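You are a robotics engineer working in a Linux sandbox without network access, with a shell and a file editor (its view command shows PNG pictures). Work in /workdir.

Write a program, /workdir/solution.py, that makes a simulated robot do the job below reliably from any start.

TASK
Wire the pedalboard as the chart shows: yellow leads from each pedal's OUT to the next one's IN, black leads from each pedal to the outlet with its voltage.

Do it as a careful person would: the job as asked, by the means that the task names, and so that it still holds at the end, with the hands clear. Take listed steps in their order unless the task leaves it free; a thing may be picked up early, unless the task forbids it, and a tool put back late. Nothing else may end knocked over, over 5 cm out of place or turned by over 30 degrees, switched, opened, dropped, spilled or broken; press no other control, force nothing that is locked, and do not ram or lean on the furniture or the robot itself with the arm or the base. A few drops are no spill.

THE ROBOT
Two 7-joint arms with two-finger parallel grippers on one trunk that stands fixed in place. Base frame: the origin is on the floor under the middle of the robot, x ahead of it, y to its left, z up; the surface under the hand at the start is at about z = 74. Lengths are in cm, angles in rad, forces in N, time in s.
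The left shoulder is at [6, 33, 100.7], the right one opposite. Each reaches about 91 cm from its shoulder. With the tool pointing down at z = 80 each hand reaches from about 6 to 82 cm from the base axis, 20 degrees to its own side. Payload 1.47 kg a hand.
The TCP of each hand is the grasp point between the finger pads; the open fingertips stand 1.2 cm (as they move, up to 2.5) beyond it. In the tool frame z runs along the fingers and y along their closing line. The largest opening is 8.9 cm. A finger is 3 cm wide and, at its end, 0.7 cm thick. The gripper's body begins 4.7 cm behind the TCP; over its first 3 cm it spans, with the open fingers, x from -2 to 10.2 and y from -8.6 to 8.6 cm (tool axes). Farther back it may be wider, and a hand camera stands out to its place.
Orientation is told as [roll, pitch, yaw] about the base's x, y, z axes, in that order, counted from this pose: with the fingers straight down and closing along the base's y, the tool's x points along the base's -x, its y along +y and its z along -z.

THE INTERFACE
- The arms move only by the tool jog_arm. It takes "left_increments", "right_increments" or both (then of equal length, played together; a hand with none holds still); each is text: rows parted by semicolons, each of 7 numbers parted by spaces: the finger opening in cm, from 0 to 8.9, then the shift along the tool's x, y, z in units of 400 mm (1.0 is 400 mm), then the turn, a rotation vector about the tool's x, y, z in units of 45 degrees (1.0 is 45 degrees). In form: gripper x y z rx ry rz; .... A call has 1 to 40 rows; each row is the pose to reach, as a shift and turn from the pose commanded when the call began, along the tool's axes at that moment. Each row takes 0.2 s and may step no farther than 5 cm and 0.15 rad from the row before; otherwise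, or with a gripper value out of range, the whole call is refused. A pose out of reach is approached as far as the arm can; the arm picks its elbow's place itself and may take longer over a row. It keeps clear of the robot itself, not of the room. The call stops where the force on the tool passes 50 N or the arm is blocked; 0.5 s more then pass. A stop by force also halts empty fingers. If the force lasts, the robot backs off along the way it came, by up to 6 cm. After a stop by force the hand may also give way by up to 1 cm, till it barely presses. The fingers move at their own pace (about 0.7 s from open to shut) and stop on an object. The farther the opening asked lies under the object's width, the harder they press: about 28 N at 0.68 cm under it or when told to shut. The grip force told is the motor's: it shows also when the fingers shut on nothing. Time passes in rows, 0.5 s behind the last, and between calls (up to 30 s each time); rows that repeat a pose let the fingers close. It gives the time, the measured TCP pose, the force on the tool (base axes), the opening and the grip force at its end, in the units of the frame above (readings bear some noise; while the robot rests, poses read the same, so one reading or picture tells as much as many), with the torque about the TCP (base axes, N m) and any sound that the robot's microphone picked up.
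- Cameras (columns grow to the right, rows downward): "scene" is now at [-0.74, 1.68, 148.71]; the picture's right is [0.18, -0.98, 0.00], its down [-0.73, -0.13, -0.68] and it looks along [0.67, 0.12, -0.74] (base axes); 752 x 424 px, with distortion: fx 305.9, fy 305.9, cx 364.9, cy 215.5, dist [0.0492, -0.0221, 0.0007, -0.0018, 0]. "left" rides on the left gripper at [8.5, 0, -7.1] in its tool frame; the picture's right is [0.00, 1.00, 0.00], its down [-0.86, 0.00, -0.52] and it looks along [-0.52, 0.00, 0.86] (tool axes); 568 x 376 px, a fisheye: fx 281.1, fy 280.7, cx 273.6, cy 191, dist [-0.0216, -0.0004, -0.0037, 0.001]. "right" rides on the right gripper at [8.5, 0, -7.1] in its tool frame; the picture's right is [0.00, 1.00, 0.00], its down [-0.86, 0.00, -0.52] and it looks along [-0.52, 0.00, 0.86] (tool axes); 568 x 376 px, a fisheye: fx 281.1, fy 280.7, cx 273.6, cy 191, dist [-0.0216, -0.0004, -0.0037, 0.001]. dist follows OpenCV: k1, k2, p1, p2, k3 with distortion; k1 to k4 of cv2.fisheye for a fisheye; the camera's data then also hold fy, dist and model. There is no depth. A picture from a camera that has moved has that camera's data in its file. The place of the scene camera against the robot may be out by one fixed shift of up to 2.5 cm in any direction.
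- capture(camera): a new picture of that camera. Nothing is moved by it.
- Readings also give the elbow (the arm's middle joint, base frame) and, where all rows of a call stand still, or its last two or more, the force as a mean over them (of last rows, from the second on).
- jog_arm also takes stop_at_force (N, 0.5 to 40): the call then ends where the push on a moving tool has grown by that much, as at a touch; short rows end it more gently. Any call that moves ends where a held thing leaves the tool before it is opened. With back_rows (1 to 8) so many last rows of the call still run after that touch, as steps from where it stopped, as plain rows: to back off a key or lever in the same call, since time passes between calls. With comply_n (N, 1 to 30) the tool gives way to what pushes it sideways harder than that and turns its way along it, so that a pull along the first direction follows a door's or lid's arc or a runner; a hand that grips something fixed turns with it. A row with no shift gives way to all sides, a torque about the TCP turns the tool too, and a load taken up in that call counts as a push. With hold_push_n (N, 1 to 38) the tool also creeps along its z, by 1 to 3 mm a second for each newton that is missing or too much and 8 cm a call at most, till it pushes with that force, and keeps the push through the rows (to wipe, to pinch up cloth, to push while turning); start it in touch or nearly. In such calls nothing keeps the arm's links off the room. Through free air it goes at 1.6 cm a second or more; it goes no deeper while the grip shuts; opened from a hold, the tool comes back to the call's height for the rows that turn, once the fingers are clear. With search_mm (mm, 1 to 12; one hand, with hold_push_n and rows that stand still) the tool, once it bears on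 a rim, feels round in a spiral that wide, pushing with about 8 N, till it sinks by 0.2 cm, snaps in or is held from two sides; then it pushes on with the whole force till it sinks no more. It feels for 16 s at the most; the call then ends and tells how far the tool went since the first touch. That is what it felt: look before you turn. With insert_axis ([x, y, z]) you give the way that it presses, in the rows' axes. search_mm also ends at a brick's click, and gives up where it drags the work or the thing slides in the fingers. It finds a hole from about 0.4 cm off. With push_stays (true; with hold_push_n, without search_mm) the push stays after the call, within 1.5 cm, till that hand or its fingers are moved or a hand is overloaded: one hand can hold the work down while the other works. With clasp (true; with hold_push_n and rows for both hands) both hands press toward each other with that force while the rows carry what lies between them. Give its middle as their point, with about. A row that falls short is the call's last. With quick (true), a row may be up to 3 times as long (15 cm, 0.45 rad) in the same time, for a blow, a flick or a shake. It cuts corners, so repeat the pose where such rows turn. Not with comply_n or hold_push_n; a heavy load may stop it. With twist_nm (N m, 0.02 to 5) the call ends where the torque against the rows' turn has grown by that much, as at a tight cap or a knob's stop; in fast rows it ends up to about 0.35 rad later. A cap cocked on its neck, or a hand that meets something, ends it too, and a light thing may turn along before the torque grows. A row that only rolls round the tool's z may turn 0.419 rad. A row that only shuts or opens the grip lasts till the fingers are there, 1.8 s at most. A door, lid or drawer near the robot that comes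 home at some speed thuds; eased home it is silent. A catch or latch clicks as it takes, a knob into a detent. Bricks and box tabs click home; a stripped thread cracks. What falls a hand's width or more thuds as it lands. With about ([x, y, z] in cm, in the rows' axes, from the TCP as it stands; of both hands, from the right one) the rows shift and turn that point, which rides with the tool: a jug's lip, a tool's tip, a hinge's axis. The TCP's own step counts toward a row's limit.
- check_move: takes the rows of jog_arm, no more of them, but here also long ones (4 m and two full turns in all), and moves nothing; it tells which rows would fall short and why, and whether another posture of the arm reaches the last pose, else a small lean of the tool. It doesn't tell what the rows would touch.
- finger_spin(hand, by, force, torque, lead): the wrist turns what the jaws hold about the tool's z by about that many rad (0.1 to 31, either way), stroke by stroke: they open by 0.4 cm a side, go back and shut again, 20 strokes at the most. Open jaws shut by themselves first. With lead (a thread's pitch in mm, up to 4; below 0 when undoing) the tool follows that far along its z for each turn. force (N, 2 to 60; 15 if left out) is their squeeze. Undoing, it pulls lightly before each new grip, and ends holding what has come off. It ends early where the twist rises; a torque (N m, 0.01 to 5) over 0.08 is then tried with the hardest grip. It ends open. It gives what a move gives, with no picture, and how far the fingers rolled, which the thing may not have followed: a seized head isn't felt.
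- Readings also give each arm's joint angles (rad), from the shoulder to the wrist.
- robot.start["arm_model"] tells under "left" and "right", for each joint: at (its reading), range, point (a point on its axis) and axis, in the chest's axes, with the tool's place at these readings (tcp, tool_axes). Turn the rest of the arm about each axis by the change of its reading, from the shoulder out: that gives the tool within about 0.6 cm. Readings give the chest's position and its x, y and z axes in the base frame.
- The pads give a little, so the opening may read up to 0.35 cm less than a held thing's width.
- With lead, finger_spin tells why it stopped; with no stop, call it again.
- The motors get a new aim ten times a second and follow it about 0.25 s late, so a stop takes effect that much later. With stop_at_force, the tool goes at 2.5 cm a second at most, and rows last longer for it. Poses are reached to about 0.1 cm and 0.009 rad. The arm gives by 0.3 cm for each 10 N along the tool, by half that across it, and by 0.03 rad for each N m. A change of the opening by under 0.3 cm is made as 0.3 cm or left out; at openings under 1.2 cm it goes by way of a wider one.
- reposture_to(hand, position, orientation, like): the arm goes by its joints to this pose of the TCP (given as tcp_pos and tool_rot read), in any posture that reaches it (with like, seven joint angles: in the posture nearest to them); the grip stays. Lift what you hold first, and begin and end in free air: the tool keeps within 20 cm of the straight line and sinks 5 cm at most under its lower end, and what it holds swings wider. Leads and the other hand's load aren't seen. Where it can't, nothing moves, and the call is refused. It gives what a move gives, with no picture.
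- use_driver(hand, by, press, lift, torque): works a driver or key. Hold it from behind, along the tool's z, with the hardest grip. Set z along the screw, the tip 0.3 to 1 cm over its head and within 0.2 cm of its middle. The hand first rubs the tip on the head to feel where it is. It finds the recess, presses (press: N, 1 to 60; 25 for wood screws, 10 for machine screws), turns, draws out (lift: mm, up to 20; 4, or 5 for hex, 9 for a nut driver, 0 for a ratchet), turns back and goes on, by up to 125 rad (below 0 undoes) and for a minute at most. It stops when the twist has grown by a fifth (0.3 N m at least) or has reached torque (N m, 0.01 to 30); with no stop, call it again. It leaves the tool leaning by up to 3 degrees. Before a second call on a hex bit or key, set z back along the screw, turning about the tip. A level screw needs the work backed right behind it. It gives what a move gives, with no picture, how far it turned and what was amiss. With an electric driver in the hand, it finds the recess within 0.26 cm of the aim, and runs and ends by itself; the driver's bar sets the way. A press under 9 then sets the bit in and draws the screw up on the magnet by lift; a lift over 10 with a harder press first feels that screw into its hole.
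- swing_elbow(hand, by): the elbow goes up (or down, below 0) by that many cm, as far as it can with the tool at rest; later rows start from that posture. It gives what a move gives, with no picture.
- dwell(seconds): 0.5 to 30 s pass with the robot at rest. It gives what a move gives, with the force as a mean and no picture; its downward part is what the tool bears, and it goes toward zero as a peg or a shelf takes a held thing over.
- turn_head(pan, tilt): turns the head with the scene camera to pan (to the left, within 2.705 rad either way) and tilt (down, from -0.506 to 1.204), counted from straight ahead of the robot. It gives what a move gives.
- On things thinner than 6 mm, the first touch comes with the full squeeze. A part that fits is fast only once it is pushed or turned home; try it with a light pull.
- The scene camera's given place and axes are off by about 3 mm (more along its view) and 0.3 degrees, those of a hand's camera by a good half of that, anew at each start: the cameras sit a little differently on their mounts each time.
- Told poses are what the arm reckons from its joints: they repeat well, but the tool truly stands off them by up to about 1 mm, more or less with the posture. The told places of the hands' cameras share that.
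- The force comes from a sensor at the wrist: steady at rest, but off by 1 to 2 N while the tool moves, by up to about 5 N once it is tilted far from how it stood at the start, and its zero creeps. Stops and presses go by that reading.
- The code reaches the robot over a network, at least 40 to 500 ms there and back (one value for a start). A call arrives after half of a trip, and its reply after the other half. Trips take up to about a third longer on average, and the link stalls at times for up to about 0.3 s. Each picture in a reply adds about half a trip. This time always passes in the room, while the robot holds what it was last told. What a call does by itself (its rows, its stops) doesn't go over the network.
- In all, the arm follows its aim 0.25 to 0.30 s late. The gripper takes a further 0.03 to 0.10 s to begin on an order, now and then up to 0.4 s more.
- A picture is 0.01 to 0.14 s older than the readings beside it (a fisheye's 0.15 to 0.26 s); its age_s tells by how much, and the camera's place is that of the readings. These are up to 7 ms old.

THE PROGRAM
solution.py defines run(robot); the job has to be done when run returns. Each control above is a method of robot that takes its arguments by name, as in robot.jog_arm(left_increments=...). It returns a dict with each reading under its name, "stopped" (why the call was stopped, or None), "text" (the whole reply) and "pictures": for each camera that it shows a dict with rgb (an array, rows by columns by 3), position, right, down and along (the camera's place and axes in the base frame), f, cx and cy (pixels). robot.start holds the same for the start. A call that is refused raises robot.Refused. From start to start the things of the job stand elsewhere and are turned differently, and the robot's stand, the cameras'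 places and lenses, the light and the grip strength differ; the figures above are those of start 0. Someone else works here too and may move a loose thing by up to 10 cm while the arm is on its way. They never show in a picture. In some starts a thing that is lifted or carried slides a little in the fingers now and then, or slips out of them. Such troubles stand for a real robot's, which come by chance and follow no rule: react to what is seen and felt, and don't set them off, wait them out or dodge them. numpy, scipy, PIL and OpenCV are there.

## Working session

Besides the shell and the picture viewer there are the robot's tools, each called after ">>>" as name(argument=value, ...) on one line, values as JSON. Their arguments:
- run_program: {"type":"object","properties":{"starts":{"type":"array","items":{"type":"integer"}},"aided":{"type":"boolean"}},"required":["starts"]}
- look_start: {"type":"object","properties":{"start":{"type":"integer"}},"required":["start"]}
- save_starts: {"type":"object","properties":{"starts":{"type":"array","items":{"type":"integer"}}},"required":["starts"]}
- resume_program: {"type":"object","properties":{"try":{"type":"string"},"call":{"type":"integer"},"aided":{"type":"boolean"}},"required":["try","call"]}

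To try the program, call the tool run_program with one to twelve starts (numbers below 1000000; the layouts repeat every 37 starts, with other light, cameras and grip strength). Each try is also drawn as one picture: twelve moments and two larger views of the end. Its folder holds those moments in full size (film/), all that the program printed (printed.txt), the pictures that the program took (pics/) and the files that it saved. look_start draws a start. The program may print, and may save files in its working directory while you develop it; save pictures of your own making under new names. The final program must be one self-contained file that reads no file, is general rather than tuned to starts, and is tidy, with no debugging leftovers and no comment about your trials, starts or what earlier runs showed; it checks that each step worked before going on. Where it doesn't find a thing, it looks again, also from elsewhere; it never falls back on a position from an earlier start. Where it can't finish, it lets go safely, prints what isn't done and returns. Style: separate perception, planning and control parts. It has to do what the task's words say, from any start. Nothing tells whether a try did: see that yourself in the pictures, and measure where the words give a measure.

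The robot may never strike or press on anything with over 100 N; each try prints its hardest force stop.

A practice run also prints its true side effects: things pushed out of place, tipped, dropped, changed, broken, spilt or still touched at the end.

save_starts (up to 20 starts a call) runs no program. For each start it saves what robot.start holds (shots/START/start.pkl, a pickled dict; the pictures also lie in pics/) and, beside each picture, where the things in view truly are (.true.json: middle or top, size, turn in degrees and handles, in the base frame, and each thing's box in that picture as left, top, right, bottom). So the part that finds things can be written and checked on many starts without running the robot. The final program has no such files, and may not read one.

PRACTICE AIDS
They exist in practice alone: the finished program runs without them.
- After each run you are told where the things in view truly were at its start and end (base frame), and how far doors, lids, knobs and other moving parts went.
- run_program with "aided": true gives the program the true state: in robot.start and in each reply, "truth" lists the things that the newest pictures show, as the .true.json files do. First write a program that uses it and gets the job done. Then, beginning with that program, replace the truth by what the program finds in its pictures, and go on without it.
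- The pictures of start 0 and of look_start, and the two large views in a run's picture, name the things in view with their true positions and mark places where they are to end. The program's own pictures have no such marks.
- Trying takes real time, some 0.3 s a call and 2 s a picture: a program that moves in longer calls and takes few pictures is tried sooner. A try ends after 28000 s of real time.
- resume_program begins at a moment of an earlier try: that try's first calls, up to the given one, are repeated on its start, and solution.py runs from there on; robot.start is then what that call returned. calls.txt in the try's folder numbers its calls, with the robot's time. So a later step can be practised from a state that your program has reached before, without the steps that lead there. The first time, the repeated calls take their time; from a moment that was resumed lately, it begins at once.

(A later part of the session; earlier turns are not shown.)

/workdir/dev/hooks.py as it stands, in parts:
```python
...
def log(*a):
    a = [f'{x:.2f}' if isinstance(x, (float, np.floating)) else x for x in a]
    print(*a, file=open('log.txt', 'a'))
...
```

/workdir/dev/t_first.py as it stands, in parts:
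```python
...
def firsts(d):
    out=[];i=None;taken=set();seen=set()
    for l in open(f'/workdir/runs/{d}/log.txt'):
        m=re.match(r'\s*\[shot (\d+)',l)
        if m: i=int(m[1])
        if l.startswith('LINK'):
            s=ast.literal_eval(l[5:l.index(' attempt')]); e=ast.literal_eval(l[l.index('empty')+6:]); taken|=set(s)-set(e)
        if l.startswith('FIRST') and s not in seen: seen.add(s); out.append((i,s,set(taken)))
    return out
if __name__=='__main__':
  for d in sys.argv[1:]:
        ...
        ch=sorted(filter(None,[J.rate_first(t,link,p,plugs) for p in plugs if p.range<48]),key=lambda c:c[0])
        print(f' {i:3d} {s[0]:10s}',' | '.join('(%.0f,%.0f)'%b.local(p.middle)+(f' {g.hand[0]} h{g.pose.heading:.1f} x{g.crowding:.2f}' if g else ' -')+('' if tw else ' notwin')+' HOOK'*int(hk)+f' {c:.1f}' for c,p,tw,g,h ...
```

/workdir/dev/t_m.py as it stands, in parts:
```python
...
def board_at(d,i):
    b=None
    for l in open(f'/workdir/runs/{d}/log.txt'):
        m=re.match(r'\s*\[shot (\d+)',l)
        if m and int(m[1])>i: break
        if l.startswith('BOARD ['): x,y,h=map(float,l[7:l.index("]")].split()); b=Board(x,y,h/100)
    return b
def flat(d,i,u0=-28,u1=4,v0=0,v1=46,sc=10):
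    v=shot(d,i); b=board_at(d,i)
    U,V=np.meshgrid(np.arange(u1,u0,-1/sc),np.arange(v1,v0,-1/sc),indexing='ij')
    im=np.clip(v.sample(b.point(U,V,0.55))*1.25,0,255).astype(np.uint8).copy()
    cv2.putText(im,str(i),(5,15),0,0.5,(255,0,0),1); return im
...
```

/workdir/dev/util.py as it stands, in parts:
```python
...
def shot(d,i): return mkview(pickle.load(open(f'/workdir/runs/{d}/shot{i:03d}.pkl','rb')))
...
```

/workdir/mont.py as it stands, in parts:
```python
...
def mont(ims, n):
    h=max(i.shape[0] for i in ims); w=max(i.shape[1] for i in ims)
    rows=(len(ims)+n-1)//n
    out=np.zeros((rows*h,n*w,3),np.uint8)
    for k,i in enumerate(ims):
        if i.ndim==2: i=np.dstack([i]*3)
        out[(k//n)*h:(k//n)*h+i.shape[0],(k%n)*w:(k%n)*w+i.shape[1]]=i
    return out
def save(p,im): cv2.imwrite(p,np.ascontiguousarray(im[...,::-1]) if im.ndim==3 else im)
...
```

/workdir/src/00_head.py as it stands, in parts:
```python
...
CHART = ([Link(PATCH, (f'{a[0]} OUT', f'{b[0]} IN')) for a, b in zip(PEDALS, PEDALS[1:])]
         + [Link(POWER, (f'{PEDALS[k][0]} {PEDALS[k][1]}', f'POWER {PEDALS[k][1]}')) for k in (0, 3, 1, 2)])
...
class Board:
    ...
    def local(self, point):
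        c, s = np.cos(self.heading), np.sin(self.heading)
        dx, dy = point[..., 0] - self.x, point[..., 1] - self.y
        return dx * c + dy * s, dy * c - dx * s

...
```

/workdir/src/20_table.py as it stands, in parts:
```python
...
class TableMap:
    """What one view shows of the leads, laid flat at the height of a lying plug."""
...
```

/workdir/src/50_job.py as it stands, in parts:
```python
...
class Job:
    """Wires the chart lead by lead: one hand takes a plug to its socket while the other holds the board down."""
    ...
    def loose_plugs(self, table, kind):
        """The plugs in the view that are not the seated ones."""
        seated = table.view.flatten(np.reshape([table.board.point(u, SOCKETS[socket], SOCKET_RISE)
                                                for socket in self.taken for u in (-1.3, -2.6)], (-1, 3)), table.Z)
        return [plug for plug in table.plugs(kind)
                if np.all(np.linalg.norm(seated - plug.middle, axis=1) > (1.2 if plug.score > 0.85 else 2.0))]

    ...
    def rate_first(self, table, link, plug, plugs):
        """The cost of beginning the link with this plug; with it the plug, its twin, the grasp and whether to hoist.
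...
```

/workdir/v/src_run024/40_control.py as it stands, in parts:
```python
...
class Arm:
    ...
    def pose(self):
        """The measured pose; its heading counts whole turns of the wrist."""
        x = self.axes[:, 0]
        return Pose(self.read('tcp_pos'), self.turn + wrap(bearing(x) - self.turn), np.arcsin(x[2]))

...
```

>>> run_program(starts=[2,3,4,5,6,8,9,10,11,12,14,15])

```text
start 2: the program ran to its end; ended at 35 s after 16 calls; force stops 0; side effects: none; picture: runs/025_start2/film.png
truly, at the start (base frame, cm): patch lead middle [51.9, 24.3, 74.3]; patch plug middle [51.3, 33.9, 74.7], turned -27.0 degrees; patch plug middle [55.2, 33.3, 74.7], turned -45.0 degrees; patch lead middle [47.9, -0.6, 74.3]; patch plug middle [46.7, 8.9, 74.7], turned -24.0 degrees; patch plug middle [50.6, 8.6, 74.7], turned -41.0 degrees; patch lead middle [53.6, -28.7, 74.3]; patch plug middle [51.2, -19.6, 74.7], turned -7.0 degrees; patch plug middle [55.2, -19.2, 74.7], turned -112.0 degrees; power lead middle [69.1, 41.7, 74.3]; power plug middle [59.0, 40.6, 74.6], turned 67.0 degrees; power plug middle [59.4, 44.6, 74.6], turned -31.0 degrees; power lead middle [74.5, 31.7, 74.2]; power plug middle [64.2, 31.8, 74.6], turned 66.0 degrees; power plug middle [65.6, 35.5, 74.6], turned -100.0 degrees; power lead middle [71.7, -21.9, 74.3]
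truly, at the end (base frame, cm): patch lead middle [51.9, 24.3, 74.3]; patch plug middle [51.3, 33.9, 74.7], turned -27.0 degrees; patch plug middle [55.2, 33.3, 74.7], turned -45.0 degrees; patch lead middle [47.9, -0.6, 74.3]; patch plug middle [46.7, 8.9, 74.7], turned -24.0 degrees; patch plug middle [50.6, 8.6, 74.7], turned -41.0 degrees; patch lead middle [53.6, -28.7, 74.3]; patch plug middle [51.2, -19.6, 74.7], turned -7.0 degrees; patch plug middle [55.2, -19.2, 74.7], turned -112.0 degrees; power lead middle [69.1, 41.7, 74.3]; power plug middle [59.0, 40.6, 74.6], turned 67.0 degrees; power plug middle [59.4, 44.6, 74.6], turned -31.0 degrees; power lead middle [74.5, 31.7, 74.2]; power plug middle [64.2, 31.8, 74.6], turned 66.0 degrees; power plug middle [65.6, 35.5, 74.6], turned -100.0 degrees; power lead middle [71.7, -21.9, 74.3]

start 3: the program ran to its end; ended at 24 s after 16 calls; force stops 0; side effects: none; picture: runs/025_start3/film.png
truly, at the start (base frame, cm): patch lead middle [54.2, 35.5, 74.3]; patch plug middle [52.2, 44.0, 74.7], turned 4.0 degrees; patch plug middle [56.0, 45.1, 74.7], turned -118.0 degrees; patch lead middle [47.8, 2.3, 74.3]; patch plug middle [49.9, 11.6, 74.7], turned -38.0 degrees; patch plug middle [53.6, 9.9, 74.7], turned -32.0 degrees; patch lead middle [49.0, -13.2, 74.3]; patch plug middle [44.8, -5.4, 74.7], turned 17.0 degrees; patch plug middle [48.3, -3.5, 74.8], turned -14.0 degrees; power lead middle [76.4, 54.9, 74.2]; power plug middle [67.8, 49.6, 74.6], turned 93.0 degrees; power plug middle [66.4, 53.3, 74.6], turned -22.0 degrees; power lead middle [67.9, 34.6, 74.2]; power plug middle [57.8, 34.2, 74.6], turned 79.0 degrees; power plug middle [58.5, 38.0, 74.6],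 turned -89.0 degrees; power lead middle [62.0, -8.9, 74.2]
truly, at the end (base frame, cm): patch lead middle [54.2, 35.5, 74.3]; patch plug middle [52.2, 44.0, 74.7], turned 4.0 degrees; patch plug middle [56.0, 45.1, 74.7], turned -118.0 degrees; patch lead middle [47.8, 2.3, 74.3]; patch plug middle [49.9, 11.6, 74.7], turned -38.0 degrees; patch plug middle [53.6, 9.9, 74.7], turned -32.0 degrees; patch lead middle [49.0, -13.2, 74.3]; patch plug middle [44.8, -5.4, 74.7], turned 17.0 degrees; patch plug middle [48.3, -3.5, 74.8], turned -14.0 degrees; power lead middle [76.4, 54.9, 74.2]; power plug middle [67.8, 49.6, 74.6], turned 93.0 degrees; power plug middle [66.4, 53.3, 74.6], turned -22.0 degrees; power lead middle [67.9, 34.6, 74.2]; power plug middle [57.8, 34.2, 74.6], turned 79.0 degrees; power plug middle [58.5, 38.0, 74.6], turned -89.0 degrees; power lead middle [62.0, -8.9, 74.2]

start 4: the program ran to its end; ended at 25 s after 16 calls; force stops 0; side effects: none; picture: runs/025_start4/film.png
truly, at the start (base frame, cm): patch lead middle [33.9, 35.8, 74.3]; patch plug middle [36.4, 45.0, 74.7], turned -46.0 degrees; patch plug middle [39.9, 43.1, 74.7], turned -77.0 degrees; patch lead middle [51.9, 19.2, 74.3]; patch plug middle [49.1, 28.4, 74.7], turned -14.0 degrees; patch plug middle [53.1, 28.7, 74.7], turned -32.0 degrees; patch lead middle [46.9, -16.8, 74.3]; patch plug middle [42.7, -8.2, 74.7], turned -8.0 degrees; patch plug middle [46.6, -7.2, 74.7], turned -18.0 degrees; power lead middle [71.8, 48.6, 74.3]; power plug middle [62.0, 51.1, 74.6], turned 46.0 degrees; power plug middle [63.8, 54.7, 74.6], turned -57.0 degrees; power lead middle [62.8, 41.8, 74.2]; power plug middle [53.8, 36.7, 74.6], turned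 90.0 degrees; power plug middle [53.6, 40.7, 74.6], turned -86.0 degrees; power lead middle [63.6, -15.6, 74.2]
truly, at the end (base frame, cm): patch lead middle [33.9, 35.8, 74.3]; patch plug middle [36.4, 45.0, 74.7], turned -46.0 degrees; patch plug middle [39.9, 43.1, 74.7], turned -77.0 degrees; patch lead middle [51.9, 19.2, 74.3]; patch plug middle [49.1, 28.4, 74.7], turned -14.0 degrees; patch plug middle [53.1, 28.7, 74.7], turned -32.0 degrees; patch lead middle [46.9, -16.8, 74.3]; patch plug middle [42.7, -8.2, 74.7], turned -8.0 degrees; patch plug middle [46.6, -7.2, 74.7], turned -18.0 degrees; power lead middle [71.8, 48.6, 74.3]; power plug middle [62.0, 51.1, 74.6], turned 46.0 degrees; power plug middle [63.8, 54.7, 74.6], turned -57.0 degrees; power lead middle [62.8, 41.8, 74.2]; power plug middle [53.8, 36.7, 74.6], turned 90.0 degrees; power plug middle [53.6, 40.7, 74.6], turned -86.0 degrees; power lead middle [63.6, -15.6, 74.2]

start 5: the program ran to its end; ended at 25 s after 16 calls; force stops 0; side effects: none; picture: runs/025_start5/film.png
truly, at the start (base frame, cm): patch lead middle [48.2, 24.6, 74.3]; patch plug middle [44.6, 33.5, 74.7], turned -9.0 degrees; patch plug middle [48.5, 34.2, 74.7], turned -26.0 degrees; patch lead middle [55.2, 7.9, 74.3]; patch plug middle [55.7, 17.4, 74.7], turned -35.0 degrees; patch plug middle [59.6, 16.3, 74.7], turned -52.0 degrees; patch lead middle [39.9, -20.5, 74.3]; patch plug middle [43.7, -11.7, 74.7], turned -54.0 degrees; patch plug middle [46.9, -14.0, 74.7], turned -71.0 degrees; power lead middle [74.3, 44.4, 74.3]; power plug middle [64.5, 42.1, 74.6], turned 74.0 degrees; power plug middle [64.3, 46.1, 74.6], turned -24.0 degrees; power lead middle [64.4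, 31.5, 74.3]; power plug middle [54.8, 28.4, 74.6], turned 79.0 degrees; power plug middle [54.3, 32.4, 74.6], turned -19.0 degrees; power lead middle [67.5, -16.3, 74.3]
truly, at the end (base frame, cm): patch lead middle [48.2, 24.6, 74.3]; patch plug middle [44.6, 33.5, 74.7], turned -9.0 degrees; patch plug middle [48.5, 34.2, 74.7], turned -26.0 degrees; patch lead middle [55.2, 7.9, 74.3]; patch plug middle [55.7, 17.4, 74.7], turned -35.0 degrees; patch plug middle [59.6, 16.3, 74.7], turned -52.0 degrees; patch lead middle [39.9, -20.5, 74.3]; patch plug middle [43.7, -11.7, 74.7], turned -54.0 degrees; patch plug middle [46.9, -14.0, 74.7], turned -71.0 degrees; power lead middle [74.3, 44.4, 74.3]; power plug middle [64.5, 42.1, 74.6], turned 74.0 degrees; power plug middle [64.3, 46.1, 74.6], turned -24.0 degrees; power lead middle [64.4, 31.5, 74.3]; power plug middle [54.8, 28.4, 74.6], turned 79.0 degrees; power plug middle [54.3, 32.4, 74.6], turned -19.0 degrees; power lead middle [67.5, -16.3, 74.3]

start 6: the program ran to its end; ended at 25 s after 16 calls; force stops 0; side effects: none; picture: runs/025_start6/film.png
truly, at the start (base frame, cm): patch lead middle [46.8, 5.0, 74.3]; patch plug middle [49.2, 14.2, 74.7], turned -48.0 degrees; patch plug middle [52.8, 12.4, 74.7], turned -60.0 degrees; patch lead middle [48.5, -9.0, 74.3]; patch plug middle [48.8, 0.5, 74.7], turned -27.0 degrees; patch plug middle [52.7, -0.4, 74.7], turned -23.0 degrees; patch lead middle [54.4, -22.6, 74.3]; patch plug middle [49.3, -15.0, 74.8], turned 0.0 degrees; patch plug middle [52.7, -13.0, 74.7], turned -121.0 degrees; power lead middle [56.9, 35.5, 74.3]; power plug middle [46.8, 36.3, 74.6], turned 56.0 degrees; power plug middle [47.9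, 40.2, 74.6], turned -42.0 degrees; power lead middle [64.1, 27.2, 74.3]; power plug middle [54.5, 24.1, 74.6], turned 79.0 degrees; power plug middle [54.1, 28.1, 74.6], turned 32.0 degrees; power lead middle [67.2, -29.3, 74.2]
truly, at the end (base frame, cm): patch lead middle [46.8, 5.0, 74.3]; patch plug middle [49.2, 14.2, 74.7], turned -48.0 degrees; patch plug middle [52.8, 12.4, 74.7], turned -60.0 degrees; patch lead middle [48.5, -9.0, 74.3]; patch plug middle [48.8, 0.5, 74.7], turned -27.0 degrees; patch plug middle [52.7, -0.4, 74.7], turned -23.0 degrees; patch lead middle [54.4, -22.6, 74.3]; patch plug middle [49.3, -15.0, 74.8], turned 0.0 degrees; patch plug middle [52.7, -13.0, 74.7], turned -121.0 degrees; power lead middle [56.9, 35.5, 74.3]; power plug middle [46.8, 36.3, 74.6], turned 56.0 degrees; power plug middle [47.9, 40.2, 74.6], turned -42.0 degrees; power lead middle [64.1, 27.2, 74.3]; power plug middle [54.5, 24.1, 74.6], turned 79.0 degrees; power plug middle [54.1, 28.1, 74.6], turned 32.0 degrees; power lead middle [67.2, -29.3, 74.2]

start 8: the program ran to its end; ended at 25 s after 16 calls; force stops 0; side effects: none; picture: runs/025_start8/film.png
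truly, at the start (base frame, cm): patch lead middle [43.9, 24.1, 74.3]; patch plug middle [45.9, 33.5, 74.7], turned -43.0 degrees; patch plug middle [49.6, 31.8, 74.7], turned -61.0 degrees; patch lead middle [58.3, 16.3, 74.3]; patch plug middle [57.0, 25.8, 74.7], turned -23.0 degrees; patch plug middle [61.0, 25.5, 74.7], turned -41.0 degrees; patch lead middle [41.1, -14.7, 74.3]; patch plug middle [40.8, -5.1, 74.7], turned -29.0 degrees; patch plug middle [44.7, -5.8, 74.7], turned -46.0 degrees; power lead middle [54.9, 50.0, 74.3]; power plug middle [46.0, 45.1, 74.6], turned 90.0 degrees; power plug middle [44.8, 48.9, 74.6], turned -8.0 degrees; power lead middle [67.4, 41.0, 74.3]; power plug middle [57.6, 38.4, 74.6], turned 76.0 degrees; power plug middle [57.4, 42.4, 74.6], turned -22.0 degrees; power lead middle [63.6, -9.5, 74.3]
truly, at the end (base frame, cm): patch lead middle [43.9, 24.1, 74.3]; patch plug middle [45.9, 33.5, 74.7], turned -43.0 degrees; patch plug middle [49.6, 31.8, 74.7], turned -61.0 degrees; patch lead middle [58.3, 16.3, 74.3]; patch plug middle [57.0, 25.8, 74.7], turned -23.0 degrees; patch plug middle [61.0, 25.5, 74.7], turned -41.0 degrees; patch lead middle [41.1, -14.7, 74.3]; patch plug middle [40.8, -5.1, 74.7], turned -29.0 degrees; patch plug middle [44.7, -5.8, 74.7], turned -46.0 degrees; power lead middle [54.9, 50.0, 74.3]; power plug middle [46.0, 45.1, 74.6], turned 90.0 degrees; power plug middle [44.8, 48.9, 74.6], turned -8.0 degrees; power lead middle [67.4, 41.0, 74.3]; power plug middle [57.6, 38.4, 74.6], turned 76.0 degrees; power plug middle [57.4, 42.4, 74.6], turned -22.0 degrees; power lead middle [63.6, -9.5, 74.3]

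start 9: the program ran to its end; ended at 30 s after 17 calls; force stops 0; side effects: none; picture: runs/025_start9/film.png
truly, at the start (base frame, cm): patch lead middle [53.0, 34.7, 74.3]; patch plug middle [50.0, 43.8, 74.7], turned -13.0 degrees; patch plug middle [54.0, 44.2, 74.7], turned -31.0 degrees; patch lead middle [47.8, 13.9, 74.3]; patch plug middle [51.0, 22.9, 74.7], turned -51.0 degrees; patch plug middle [54.4, 20.8, 74.7], turned -68.0 degrees; patch lead middle [60.1, -9.7, 74.3]; patch plug middle [60.4, -0.3, 74.7], turned -23.0 degrees; patch plug middle [64.3, -1.0, 74.7], turned -166.0 degrees; power lead middle [75.8, 60.0, 74.2]; power plug middle [66.7, 55.5, 74.6], turned 88.0 degrees; power plug middle [65.7, 59.4, 74.6], turned -28.0 degrees; power lead middle [69.8, 31.5, 74.3]; power plug middle [60.4, 35.1, 74.6], turned 40.0 degrees; power plug middle [62.5, 38.5, 74.6], turned -58.0 degrees; power lead middle [73.8, -14.6, 74.2]
truly, at the end (base frame, cm): patch lead middle [53.0, 34.7, 74.3]; patch plug middle [50.0, 43.8, 74.7], turned -13.0 degrees; patch plug middle [54.0, 44.2, 74.7], turned -31.0 degrees; patch lead middle [47.8, 13.9, 74.3]; patch plug middle [51.0, 22.9, 74.7], turned -51.0 degrees; patch plug middle [54.4, 20.8, 74.7], turned -68.0 degrees; patch lead middle [60.1, -9.7, 74.3]; patch plug middle [60.4, -0.3, 74.7], turned -23.0 degrees; patch plug middle [64.3, -1.0, 74.7], turned -166.0 degrees; power lead middle [75.8, 60.0, 74.2]; power plug middle [66.7, 55.5, 74.6], turned 88.0 degrees; power plug middle [65.7, 59.4, 74.6], turned -28.0 degrees; power lead middle [69.8, 31.5, 74.3]; power plug middle [60.4, 35.1, 74.6], turned 40.0 degrees; power plug middle [62.5, 38.5, 74.6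], turned -58.0 degrees; power lead middle [73.8, -14.6, 74.2]

start 10: the program ran to its end; ended at 29 s after 16 calls; force stops 0; side effects: none; picture: runs/025_start10/film.png
truly, at the start (base frame, cm): patch lead middle [45.4, 14.9, 74.3]; patch plug middle [47.5, 24.2, 74.7], turned -44.0 degrees; patch plug middle [51.1, 22.5, 74.7], turned -62.0 degrees; patch lead middle [58.8, 3.2, 74.3]; patch plug middle [57.5, 12.7, 74.7], turned -27.0 degrees; patch plug middle [61.5, 12.4, 74.7], turned -34.0 degrees; patch lead middle [55.2, -14.2, 74.4]; patch plug middle [55.8, -6.3, 74.7], turned -66.0 degrees; patch plug middle [59.8, -5.9, 74.7], turned -7.0 degrees; power lead middle [64.6, 42.3, 74.3]; power plug middle [54.5, 42.8, 74.6], turned -70.0 degrees; power plug middle [55.5, 46.7, 74.6], turned -87.0 degrees; power lead middle [71.8, 38.2, 74.4]; power plug middle [62.7, 33.6, 74.6], turned -72.0 degrees; power plug middle [61.6, 38.0, 74.6], turned -87.0 degrees; power lead middle [68.0, -16.1, 74.2]
truly, at the end (base frame, cm): patch lead middle [45.4, 14.9, 74.3]; patch plug middle [47.5, 24.2, 74.7], turned -44.0 degrees; patch plug middle [51.1, 22.5, 74.7], turned -62.0 degrees; patch lead middle [58.8, 3.2, 74.3]; patch plug middle [57.5, 12.7, 74.7], turned -27.0 degrees; patch plug middle [61.5, 12.4, 74.7], turned -34.0 degrees; patch lead middle [55.2, -14.2, 74.4]; patch plug middle [55.8, -6.3, 74.7], turned -66.0 degrees; patch plug middle [59.8, -5.9, 74.7], turned -7.0 degrees; power lead middle [64.6, 42.3, 74.3]; power plug middle [54.5, 42.8, 74.6], turned -70.0 degrees; power plug middle [55.5, 46.7, 74.6], turned -87.0 degrees; power lead middle [71.8, 38.2, 74.4]; power plug middle [62.7, 33.6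, 74.6], turned -72.0 degrees; power plug middle [61.6, 38.0, 74.6], turned -87.0 degrees; power lead middle [68.0, -16.1, 74.2]

start 11: the program ran to its end; ended at 26 s after 16 calls; force stops 0; side effects: none; picture: runs/025_start11/film.png
truly, at the start (base frame, cm): patch lead middle [52.4, 37.4, 74.3]; patch plug middle [56.0, 46.2, 74.7], turned -54.0 degrees; patch plug middle [59.3, 44.0, 74.7], turned -71.0 degrees; patch lead middle [52.5, -2.2, 74.3]; patch plug middle [55.4, 6.9, 74.7], turned -49.0 degrees; patch plug middle [58.9, 4.9, 74.7], turned -66.0 degrees; patch lead middle [59.3, -14.2, 74.3]; patch plug middle [62.3, -6.0, 74.7], turned -31.0 degrees; patch plug middle [66.1, -7.3, 74.7], turned -131.0 degrees; power lead middle [79.7, 47.1, 74.3]; power plug middle [70.5, 51.3, 74.6], turned 35.0 degrees; power plug middle [72.9, 54.6, 74.6], turned -65.0 degrees; power lead middle [70.5, 38.3, 74.3]; power plug middle [61.9, 33.0, 74.6], turned 91.0 degrees; power plug middle [60.5, 36.7, 74.6], turned -9.0 degrees; power lead middle [73.1, -15.1, 74.2]
truly, at the end (base frame, cm): patch lead middle [52.4, 37.4, 74.3]; patch plug middle [56.0, 46.2, 74.7], turned -54.0 degrees; patch plug middle [59.3, 44.0, 74.7], turned -71.0 degrees; patch lead middle [52.5, -2.2, 74.3]; patch plug middle [55.4, 6.9, 74.7], turned -49.0 degrees; patch plug middle [58.9, 4.9, 74.7], turned -66.0 degrees; patch lead middle [59.3, -14.2, 74.3]; patch plug middle [62.3, -6.0, 74.7], turned -31.0 degrees; patch plug middle [66.1, -7.3, 74.7], turned -131.0 degrees; power lead middle [79.7, 47.1, 74.3]; power plug middle [70.5, 51.3, 74.6], turned 35.0 degrees; power plug middle [72.9, 54.6, 74.6], turned -65.0 degrees; power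 lead middle [70.5, 38.3, 74.3]; power plug middle [61.9, 33.0, 74.6], turned 91.0 degrees; power plug middle [60.5, 36.7, 74.6], turned -9.0 degrees; power lead middle [73.1, -15.1, 74.2]

start 12: the program ran to its end; ended at 28 s after 16 calls; force stops 0; side effects: none; picture: runs/025_start12/film.png
truly, at the start (base frame, cm): patch lead middle [35.2, 32.3, 74.3]; patch plug middle [36.5, 41.8, 74.7], turned -39.0 degrees; patch plug middle [40.3, 40.5, 74.7], turned -56.0 degrees; patch lead middle [43.3, 12.4, 74.3]; patch plug middle [46.8, 21.3, 74.7], turned -52.0 degrees; patch plug middle [50.1, 19.1, 74.7], turned -69.0 degrees; patch lead middle [46.5, -9.9, 74.5]; patch plug middle [45.7, -3.1, 74.7], turned -150.0 degrees; patch plug middle [49.3, -1.4, 74.7], turned -145.0 degrees; power lead middle [52.6, 47.7, 74.3]; power plug middle [43.2, 51.6, 74.6], turned -123.0 degrees; power plug middle [45.4, 54.9, 74.6], turned -124.0 degrees; power lead middle [59.6, 43.3, 74.3]; power plug middle [50.6, 38.4, 74.6], turned 59.0 degrees; power plug middle [49.6, 42.3, 74.6], turned -160.0 degrees; power lead middle [57.5, -18.3, 74.4]
truly, at the end (base frame, cm): patch lead middle [35.2, 32.3, 74.3]; patch plug middle [36.5, 41.8, 74.7], turned -39.0 degrees; patch plug middle [40.3, 40.5, 74.7], turned -56.0 degrees; patch lead middle [43.3, 12.4, 74.3]; patch plug middle [46.8, 21.3, 74.7], turned -52.0 degrees; patch plug middle [50.1, 19.1, 74.7], turned -69.0 degrees; patch lead middle [46.5, -9.9, 74.5]; patch plug middle [45.7, -3.1, 74.7], turned -150.0 degrees; patch plug middle [49.3, -1.4, 74.7], turned -145.0 degrees; power lead middle [52.6, 47.7, 74.3]; power plug middle [43.2, 51.6, 74.6], turned -123.0 degrees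; power plug middle [45.4, 54.9, 74.6], turned -124.0 degrees; power lead middle [59.6, 43.3, 74.3]; power plug middle [50.6, 38.4, 74.6], turned 59.0 degrees; power plug middle [49.6, 42.3, 74.6], turned -160.0 degrees; power lead middle [57.5, -18.3, 74.4]

start 14: the program ran to its end; ended at 26 s after 16 calls; force stops 0; side effects: none; picture: runs/025_start14/film.png
truly, at the start (base frame, cm): patch lead middle [43.9, 21.0, 74.3]; patch plug middle [45.2, 30.5, 74.7], turned -39.0 degrees; patch plug middle [48.9, 29.2, 74.7], turned -56.0 degrees; patch lead middle [54.3, -2.1, 74.3]; patch plug middle [51.8, 7.2, 74.7], turned -16.0 degrees; patch plug middle [55.8, 7.4, 74.7], turned -33.0 degrees; patch lead middle [49.8, -15.3, 74.3]; patch plug middle [43.6, -8.0, 74.7], turned 7.0 degrees; patch plug middle [47.2, -6.1, 74.7], turned -6.0 degrees; power lead middle [62.8, 44.8, 74.3]; power plug middle [52.8, 45.6, 74.6], turned 75.0 degrees; power plug middle [53.8, 49.5, 74.6], turned -23.0 degrees; power lead middle [77.6, 40.9, 74.3]; power plug middle [67.9, 38.5, 74.6], turned -39.0 degrees; power plug middle [67.5, 43.0, 74.6], turned 160.0 degrees; power lead middle [64.5, -24.7, 74.3]
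truly, at the end (base frame, cm): patch lead middle [43.9, 21.0, 74.3]; patch plug middle [45.2, 30.5, 74.7], turned -39.0 degrees; patch plug middle [48.9, 29.2, 74.7], turned -56.0 degrees; patch lead middle [54.3, -2.1, 74.3]; patch plug middle [51.8, 7.2, 74.7], turned -16.0 degrees; patch plug middle [55.8, 7.4, 74.7], turned -33.0 degrees; patch lead middle [49.8, -15.3, 74.3]; patch plug middle [43.6, -8.0, 74.7], turned 7.0 degrees; patch plug middle [47.2, -6.1, 74.7], turned -6.0 degrees; power lead middle [62.8, 44.8, 74.3]; power plug middle [52.8, 45.6, 74.6], turned 75.0 degrees; power plug middle [53.8, 49.5, 74.6], turned -23.0 degrees; power lead middle [77.6, 40.9, 74.3]; power plug middle [67.9, 38.5, 74.6], turned -39.0 degrees; power plug middle [67.5, 43.0, 74.6], turned 160.0 degrees; power lead middle [64.5, -24.7, 74.3]

start 15: the program ran to its end; ended at 30 s after 16 calls; force stops 0; side effects: none; picture: runs/025_start15/film.png
truly, at the start (base frame, cm): patch lead middle [39.7, 20.7, 74.3]; patch plug middle [38.2, 30.2, 74.7], turned -22.0 degrees; patch plug middle [42.2, 30.0, 74.7], turned -39.0 degrees; patch lead middle [43.7, -1.1, 74.3]; patch plug middle [40.9, 8.1, 74.7], turned -14.0 degrees; patch plug middle [44.9, 8.4, 74.7], turned -32.0 degrees; patch lead middle [51.5, -8.7, 74.3]; patch plug middle [53.2, 0.7, 74.7], turned -43.0 degrees; patch plug middle [56.9, -0.8, 74.7], turned -54.0 degrees; power lead middle [74.5, 41.4, 74.3]; power plug middle [64.6, 39.8, 74.6], turned 70.0 degrees; power plug middle [64.7, 43.8, 74.6], turned -28.0 degrees; power lead middle [60.1, 22.6, 74.3]; power plug middle [50.6, 25.9, 74.6], turned 42.0 degrees; power plug middle [52.6, 29.4, 74.6], turned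 -49.0 degrees; power lead middle [61.6, -23.3, 74.2]
truly, at the end (base frame, cm): patch lead middle [39.7, 20.7, 74.3]; patch plug middle [38.2, 30.2, 74.7], turned -22.0 degrees; patch plug middle [42.2, 30.0, 74.7], turned -39.0 degrees; patch lead middle [43.7, -1.1, 74.3]; patch plug middle [40.9, 8.1, 74.7], turned -14.0 degrees; patch plug middle [44.9, 8.4, 74.7], turned -32.0 degrees; patch lead middle [51.5, -8.7, 74.3]; patch plug middle [53.2, 0.7, 74.7], turned -43.0 degrees; patch plug middle [56.9, -0.8, 74.7], turned -54.0 degrees; power lead middle [74.5, 41.4, 74.3]; power plug middle [64.6, 39.8, 74.6], turned 70.0 degrees; power plug middle [64.7, 43.8, 74.6], turned -28.0 degrees; power lead middle [60.1, 22.6, 74.3]; power plug middle [50.6, 25.9, 74.6], turned 42.0 degrees; power plug middle [52.6, 29.4, 74.6], turned -49.0 degrees; power lead middle [61.6, -23.3, 74.2]
```

```bash
cd /workdir && cat > dev/t_f2.py <<'E'
from dev.t_first import *
def sides(d):
    out={};key=None
    for l in open(f'/workdir/runs/{d}/log.txt'):
        if l.startswith('SURVEY'): key=tuple(map(float,l.split()[1:]))
        m=re.match(r'\s*\[shot (\d+)',l)
        if m and key: out[key]=int(m[1])
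    return out
if __name__=='__main__':
  ims=[]
  for d in sorted(glob.glob('runs/025_*'),key=lambda s:int(s.split('start')[1])):
    d=d[5:]; S=sides(d)
    for key,link in (((-16,29),CHART[3]),((-16,-29),CHART[4])):
        i=S[key]; J=Job(R); J.board=b=board_at(d,i)
        t=TableMap(shot(d,i),b); plugs=[p for p in J.loose_plugs(t,link.kind) if p.score>0.65]
        J.taken={x for l in CHART[:3] for x in l.sockets}
        ch=sorted(filter(None,[J.rate_first(t,link,p,plugs) for p in plugs if p.range<48]),key=lambda c:c[0])
        print(f'{d[9:]:>2s} x{b.x:.0f}',' | '.join('(%.0f,%.0f)'%b.local(p.middle)+(f' {g.hand[0]}{g.pose.heading:.1f} x{g.crowding:.2f}'+'!'*(not g.direct) if g else ' -')+('' if tw else ' notwin')+' H'*int(hk)+f' {c:.1f}' for c,p,tw,g,hk in ch[:4]))
        im=flat(d,i,u0=-26,u1=12,v0=12 if key[1]>0 else -48,v1=48 if key[1]>0 else -12,sc=5); cv2.putText(im,d[9:],(140,180),0,0.6,(255,0,0),2); ims.append(im)
  save('v/a.png',mont(ims,8))
E
python -m dev.t_f2
```

```text
 2 x72 (-7,29) l2.8 x0.00 H 4.9 | (-5,33) l2.8 x0.00 H 4.9 | (-12,38) l3.1 x0.00 H 6.2 | (-11,42) l3.0 x0.00 6.2
 2 x72 (-9,-21) r2.9 x0.00 H 3.7 | (-10,-25) r2.9 x0.00 H 4.6 | (-14,-34) r3.2 x0.00 H 5.0 | (-14,-30) r3.2 x0.00 H 5.0
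 3 x65 (-7,22) l3.0 x0.00 H 3.8 | (-7,26) l3.0 x0.00 H 3.8 | (1,41) l-2.8 x0.00 H 6.1 | (3,37) l-2.8 x0.00 H 6.2
 3 x65 (-13,-25) r-2.5 x0.00 H 4.3 | (-10,-29) r-2.5 x0.00 H 4.3 | (-10,-36) r-3.0 x0.00 H 6.0 | (-10,-40) r-3.0 x0.00 6.0
 4 x60 (-6,28) l3.2 x0.00 H 4.1 | (2,38) l2.7 x0.00 H 6.3 | (4,42) l2.7 x0.00 H 6.3 | (-6,24) - H 11.9
 4 x60 (-6,-29) r-2.6 x0.00 H 4.9 | (-12,-40) r-2.8 x0.00 5.9 | (-13,-36) r-2.8 x0.14 H 7.6 | (-4,-33) - H 13.5
 5 x65 (-10,26) l-3.0 x0.00 H 4.5 | (-10,30) l-3.0 x0.02 H 4.7 | (-0,40) l3.2 x0.00 H 6.5 | (-0,43) l3.2 x0.00 6.5
 5 x65 (-9,-35) r-3.0 x0.00 H 5.2 | (-9,-31) r3.2 x0.00 H 5.2 | (-7,-22) - H 11.5 | (-5,-25) - H 11.5
 6 x67 (-13,30) l-3.0 x0.00 H 4.4 | (-13,26) l-3.0 x0.00 H 4.4 | (-20,42) l2.9 x0.00 6.1 | (-21,38) l2.9 x0.00 8.1
 6 x67 (-7,-26) r3.2 x0.00 H 3.8 | (-7,-22) r3.2 x0.00 H 3.8 | (-21,-41) r-3.3 x0.00 6.1 | (-20,-37) r-3.3 x0.00 8.1
 8 x65 (-7,35) l3.2 x0.00 H 5.2 | (-7,31) l3.2 x0.01 H 5.3 | (-19,38) l-2.8 x0.00 6.1 | (-20,42) l3.5 x0.00 6.1
 8 x65 (-11,-21) r-2.5 x0.00 H 3.6 | (-9,-24) r-2.5 x0.00 H 3.6 | (-5,-40) r2.8 x0.00 H 6.0 | (-3,-36) r2.8 x0.01 H 6.1
 9 x69 (-9,17) l2.6 x0.00 H 3.1 | (-3,37) l3.4 x0.00 H 6.2 | (-4,41) l3.4 x0.00 H 6.3 | (-7,20) - H 10.8
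 9 x69 (-15,-36) r3.1 x0.00 5.9 | (-16,-40) r3.1 x0.00 7.9 | (-6,-34) - H 12.8 | (-5,-30) - H 12.8
10 x69 (-14,39) l2.9 x0.00 5.8 | (-8,30) l-2.9 x0.03 H 5.9 | (-15,35) l2.9 x0.00 7.8 | (-6,26) - H 12.2
10 x69 (-11,-25) r3.0 x0.00 H 3.6 | (-11,-21) r3.0 x0.11 H 5.1 | (-12,-37) r2.7 x0.00 H 6.1 | (-13,-41) r2.8 x0.00 8.1
11 x72 (-12,23) l-2.8 x0.00 H 3.4 | (-11,19) l-2.8 x0.00 H 3.4 | (-2,38) l2.5 x0.00 H 6.3 | (-0,41) - H 13.9
11 x72 (-8,-32) r3.3 x0.00 H 4.7 | (-15,-38) r3.1 x0.00 6.2 | (-8,-28) r3.3 x0.24 H 7.8 | (-15,-42) r3.1 x0.00 8.2
12 x58 (-7,30) l-2.8 x0.00 H 5.7 | (-11,43) l2.5 x0.00 6.4 | (-14,39) l2.5 x0.00 8.4 | (-6,26) - H 12.2
12 x58 (-11,-27) r2.6 x0.00 H 4.7 | (-8,-33) r3.2 x0.00 H 4.7 | (-8,-37) r3.3 x0.00 H 5.0 | (-7,-24) - H 11.8
14 x62 (-9,38) l2.9 x0.00 H 6.2 | (-8,42) l2.9 x0.00 6.3
14 x62 (-12,-33) r2.7 x0.00 H 5.4 | (-14,-36) r2.7 x0.00 7.4 | (-4,-26) - H 12.2 | (-6,-29) - H 12.2
15 x62 (-11,22) l2.6 x0.00 H 3.8 | (-9,26) l2.6 x0.00 H 3.8 | (3,40) l3.1 x0.00 H 6.0 | (3,36) - H 13.7
15 x62 (-9,-24) r2.9 x0.00 H 3.5 | (-8,-20) r2.9 x0.00 H 3.5 | (-14,-34) r2.6 x0.00 H 5.6 | (-16,-38) r2.6 x0.00 7.6
```

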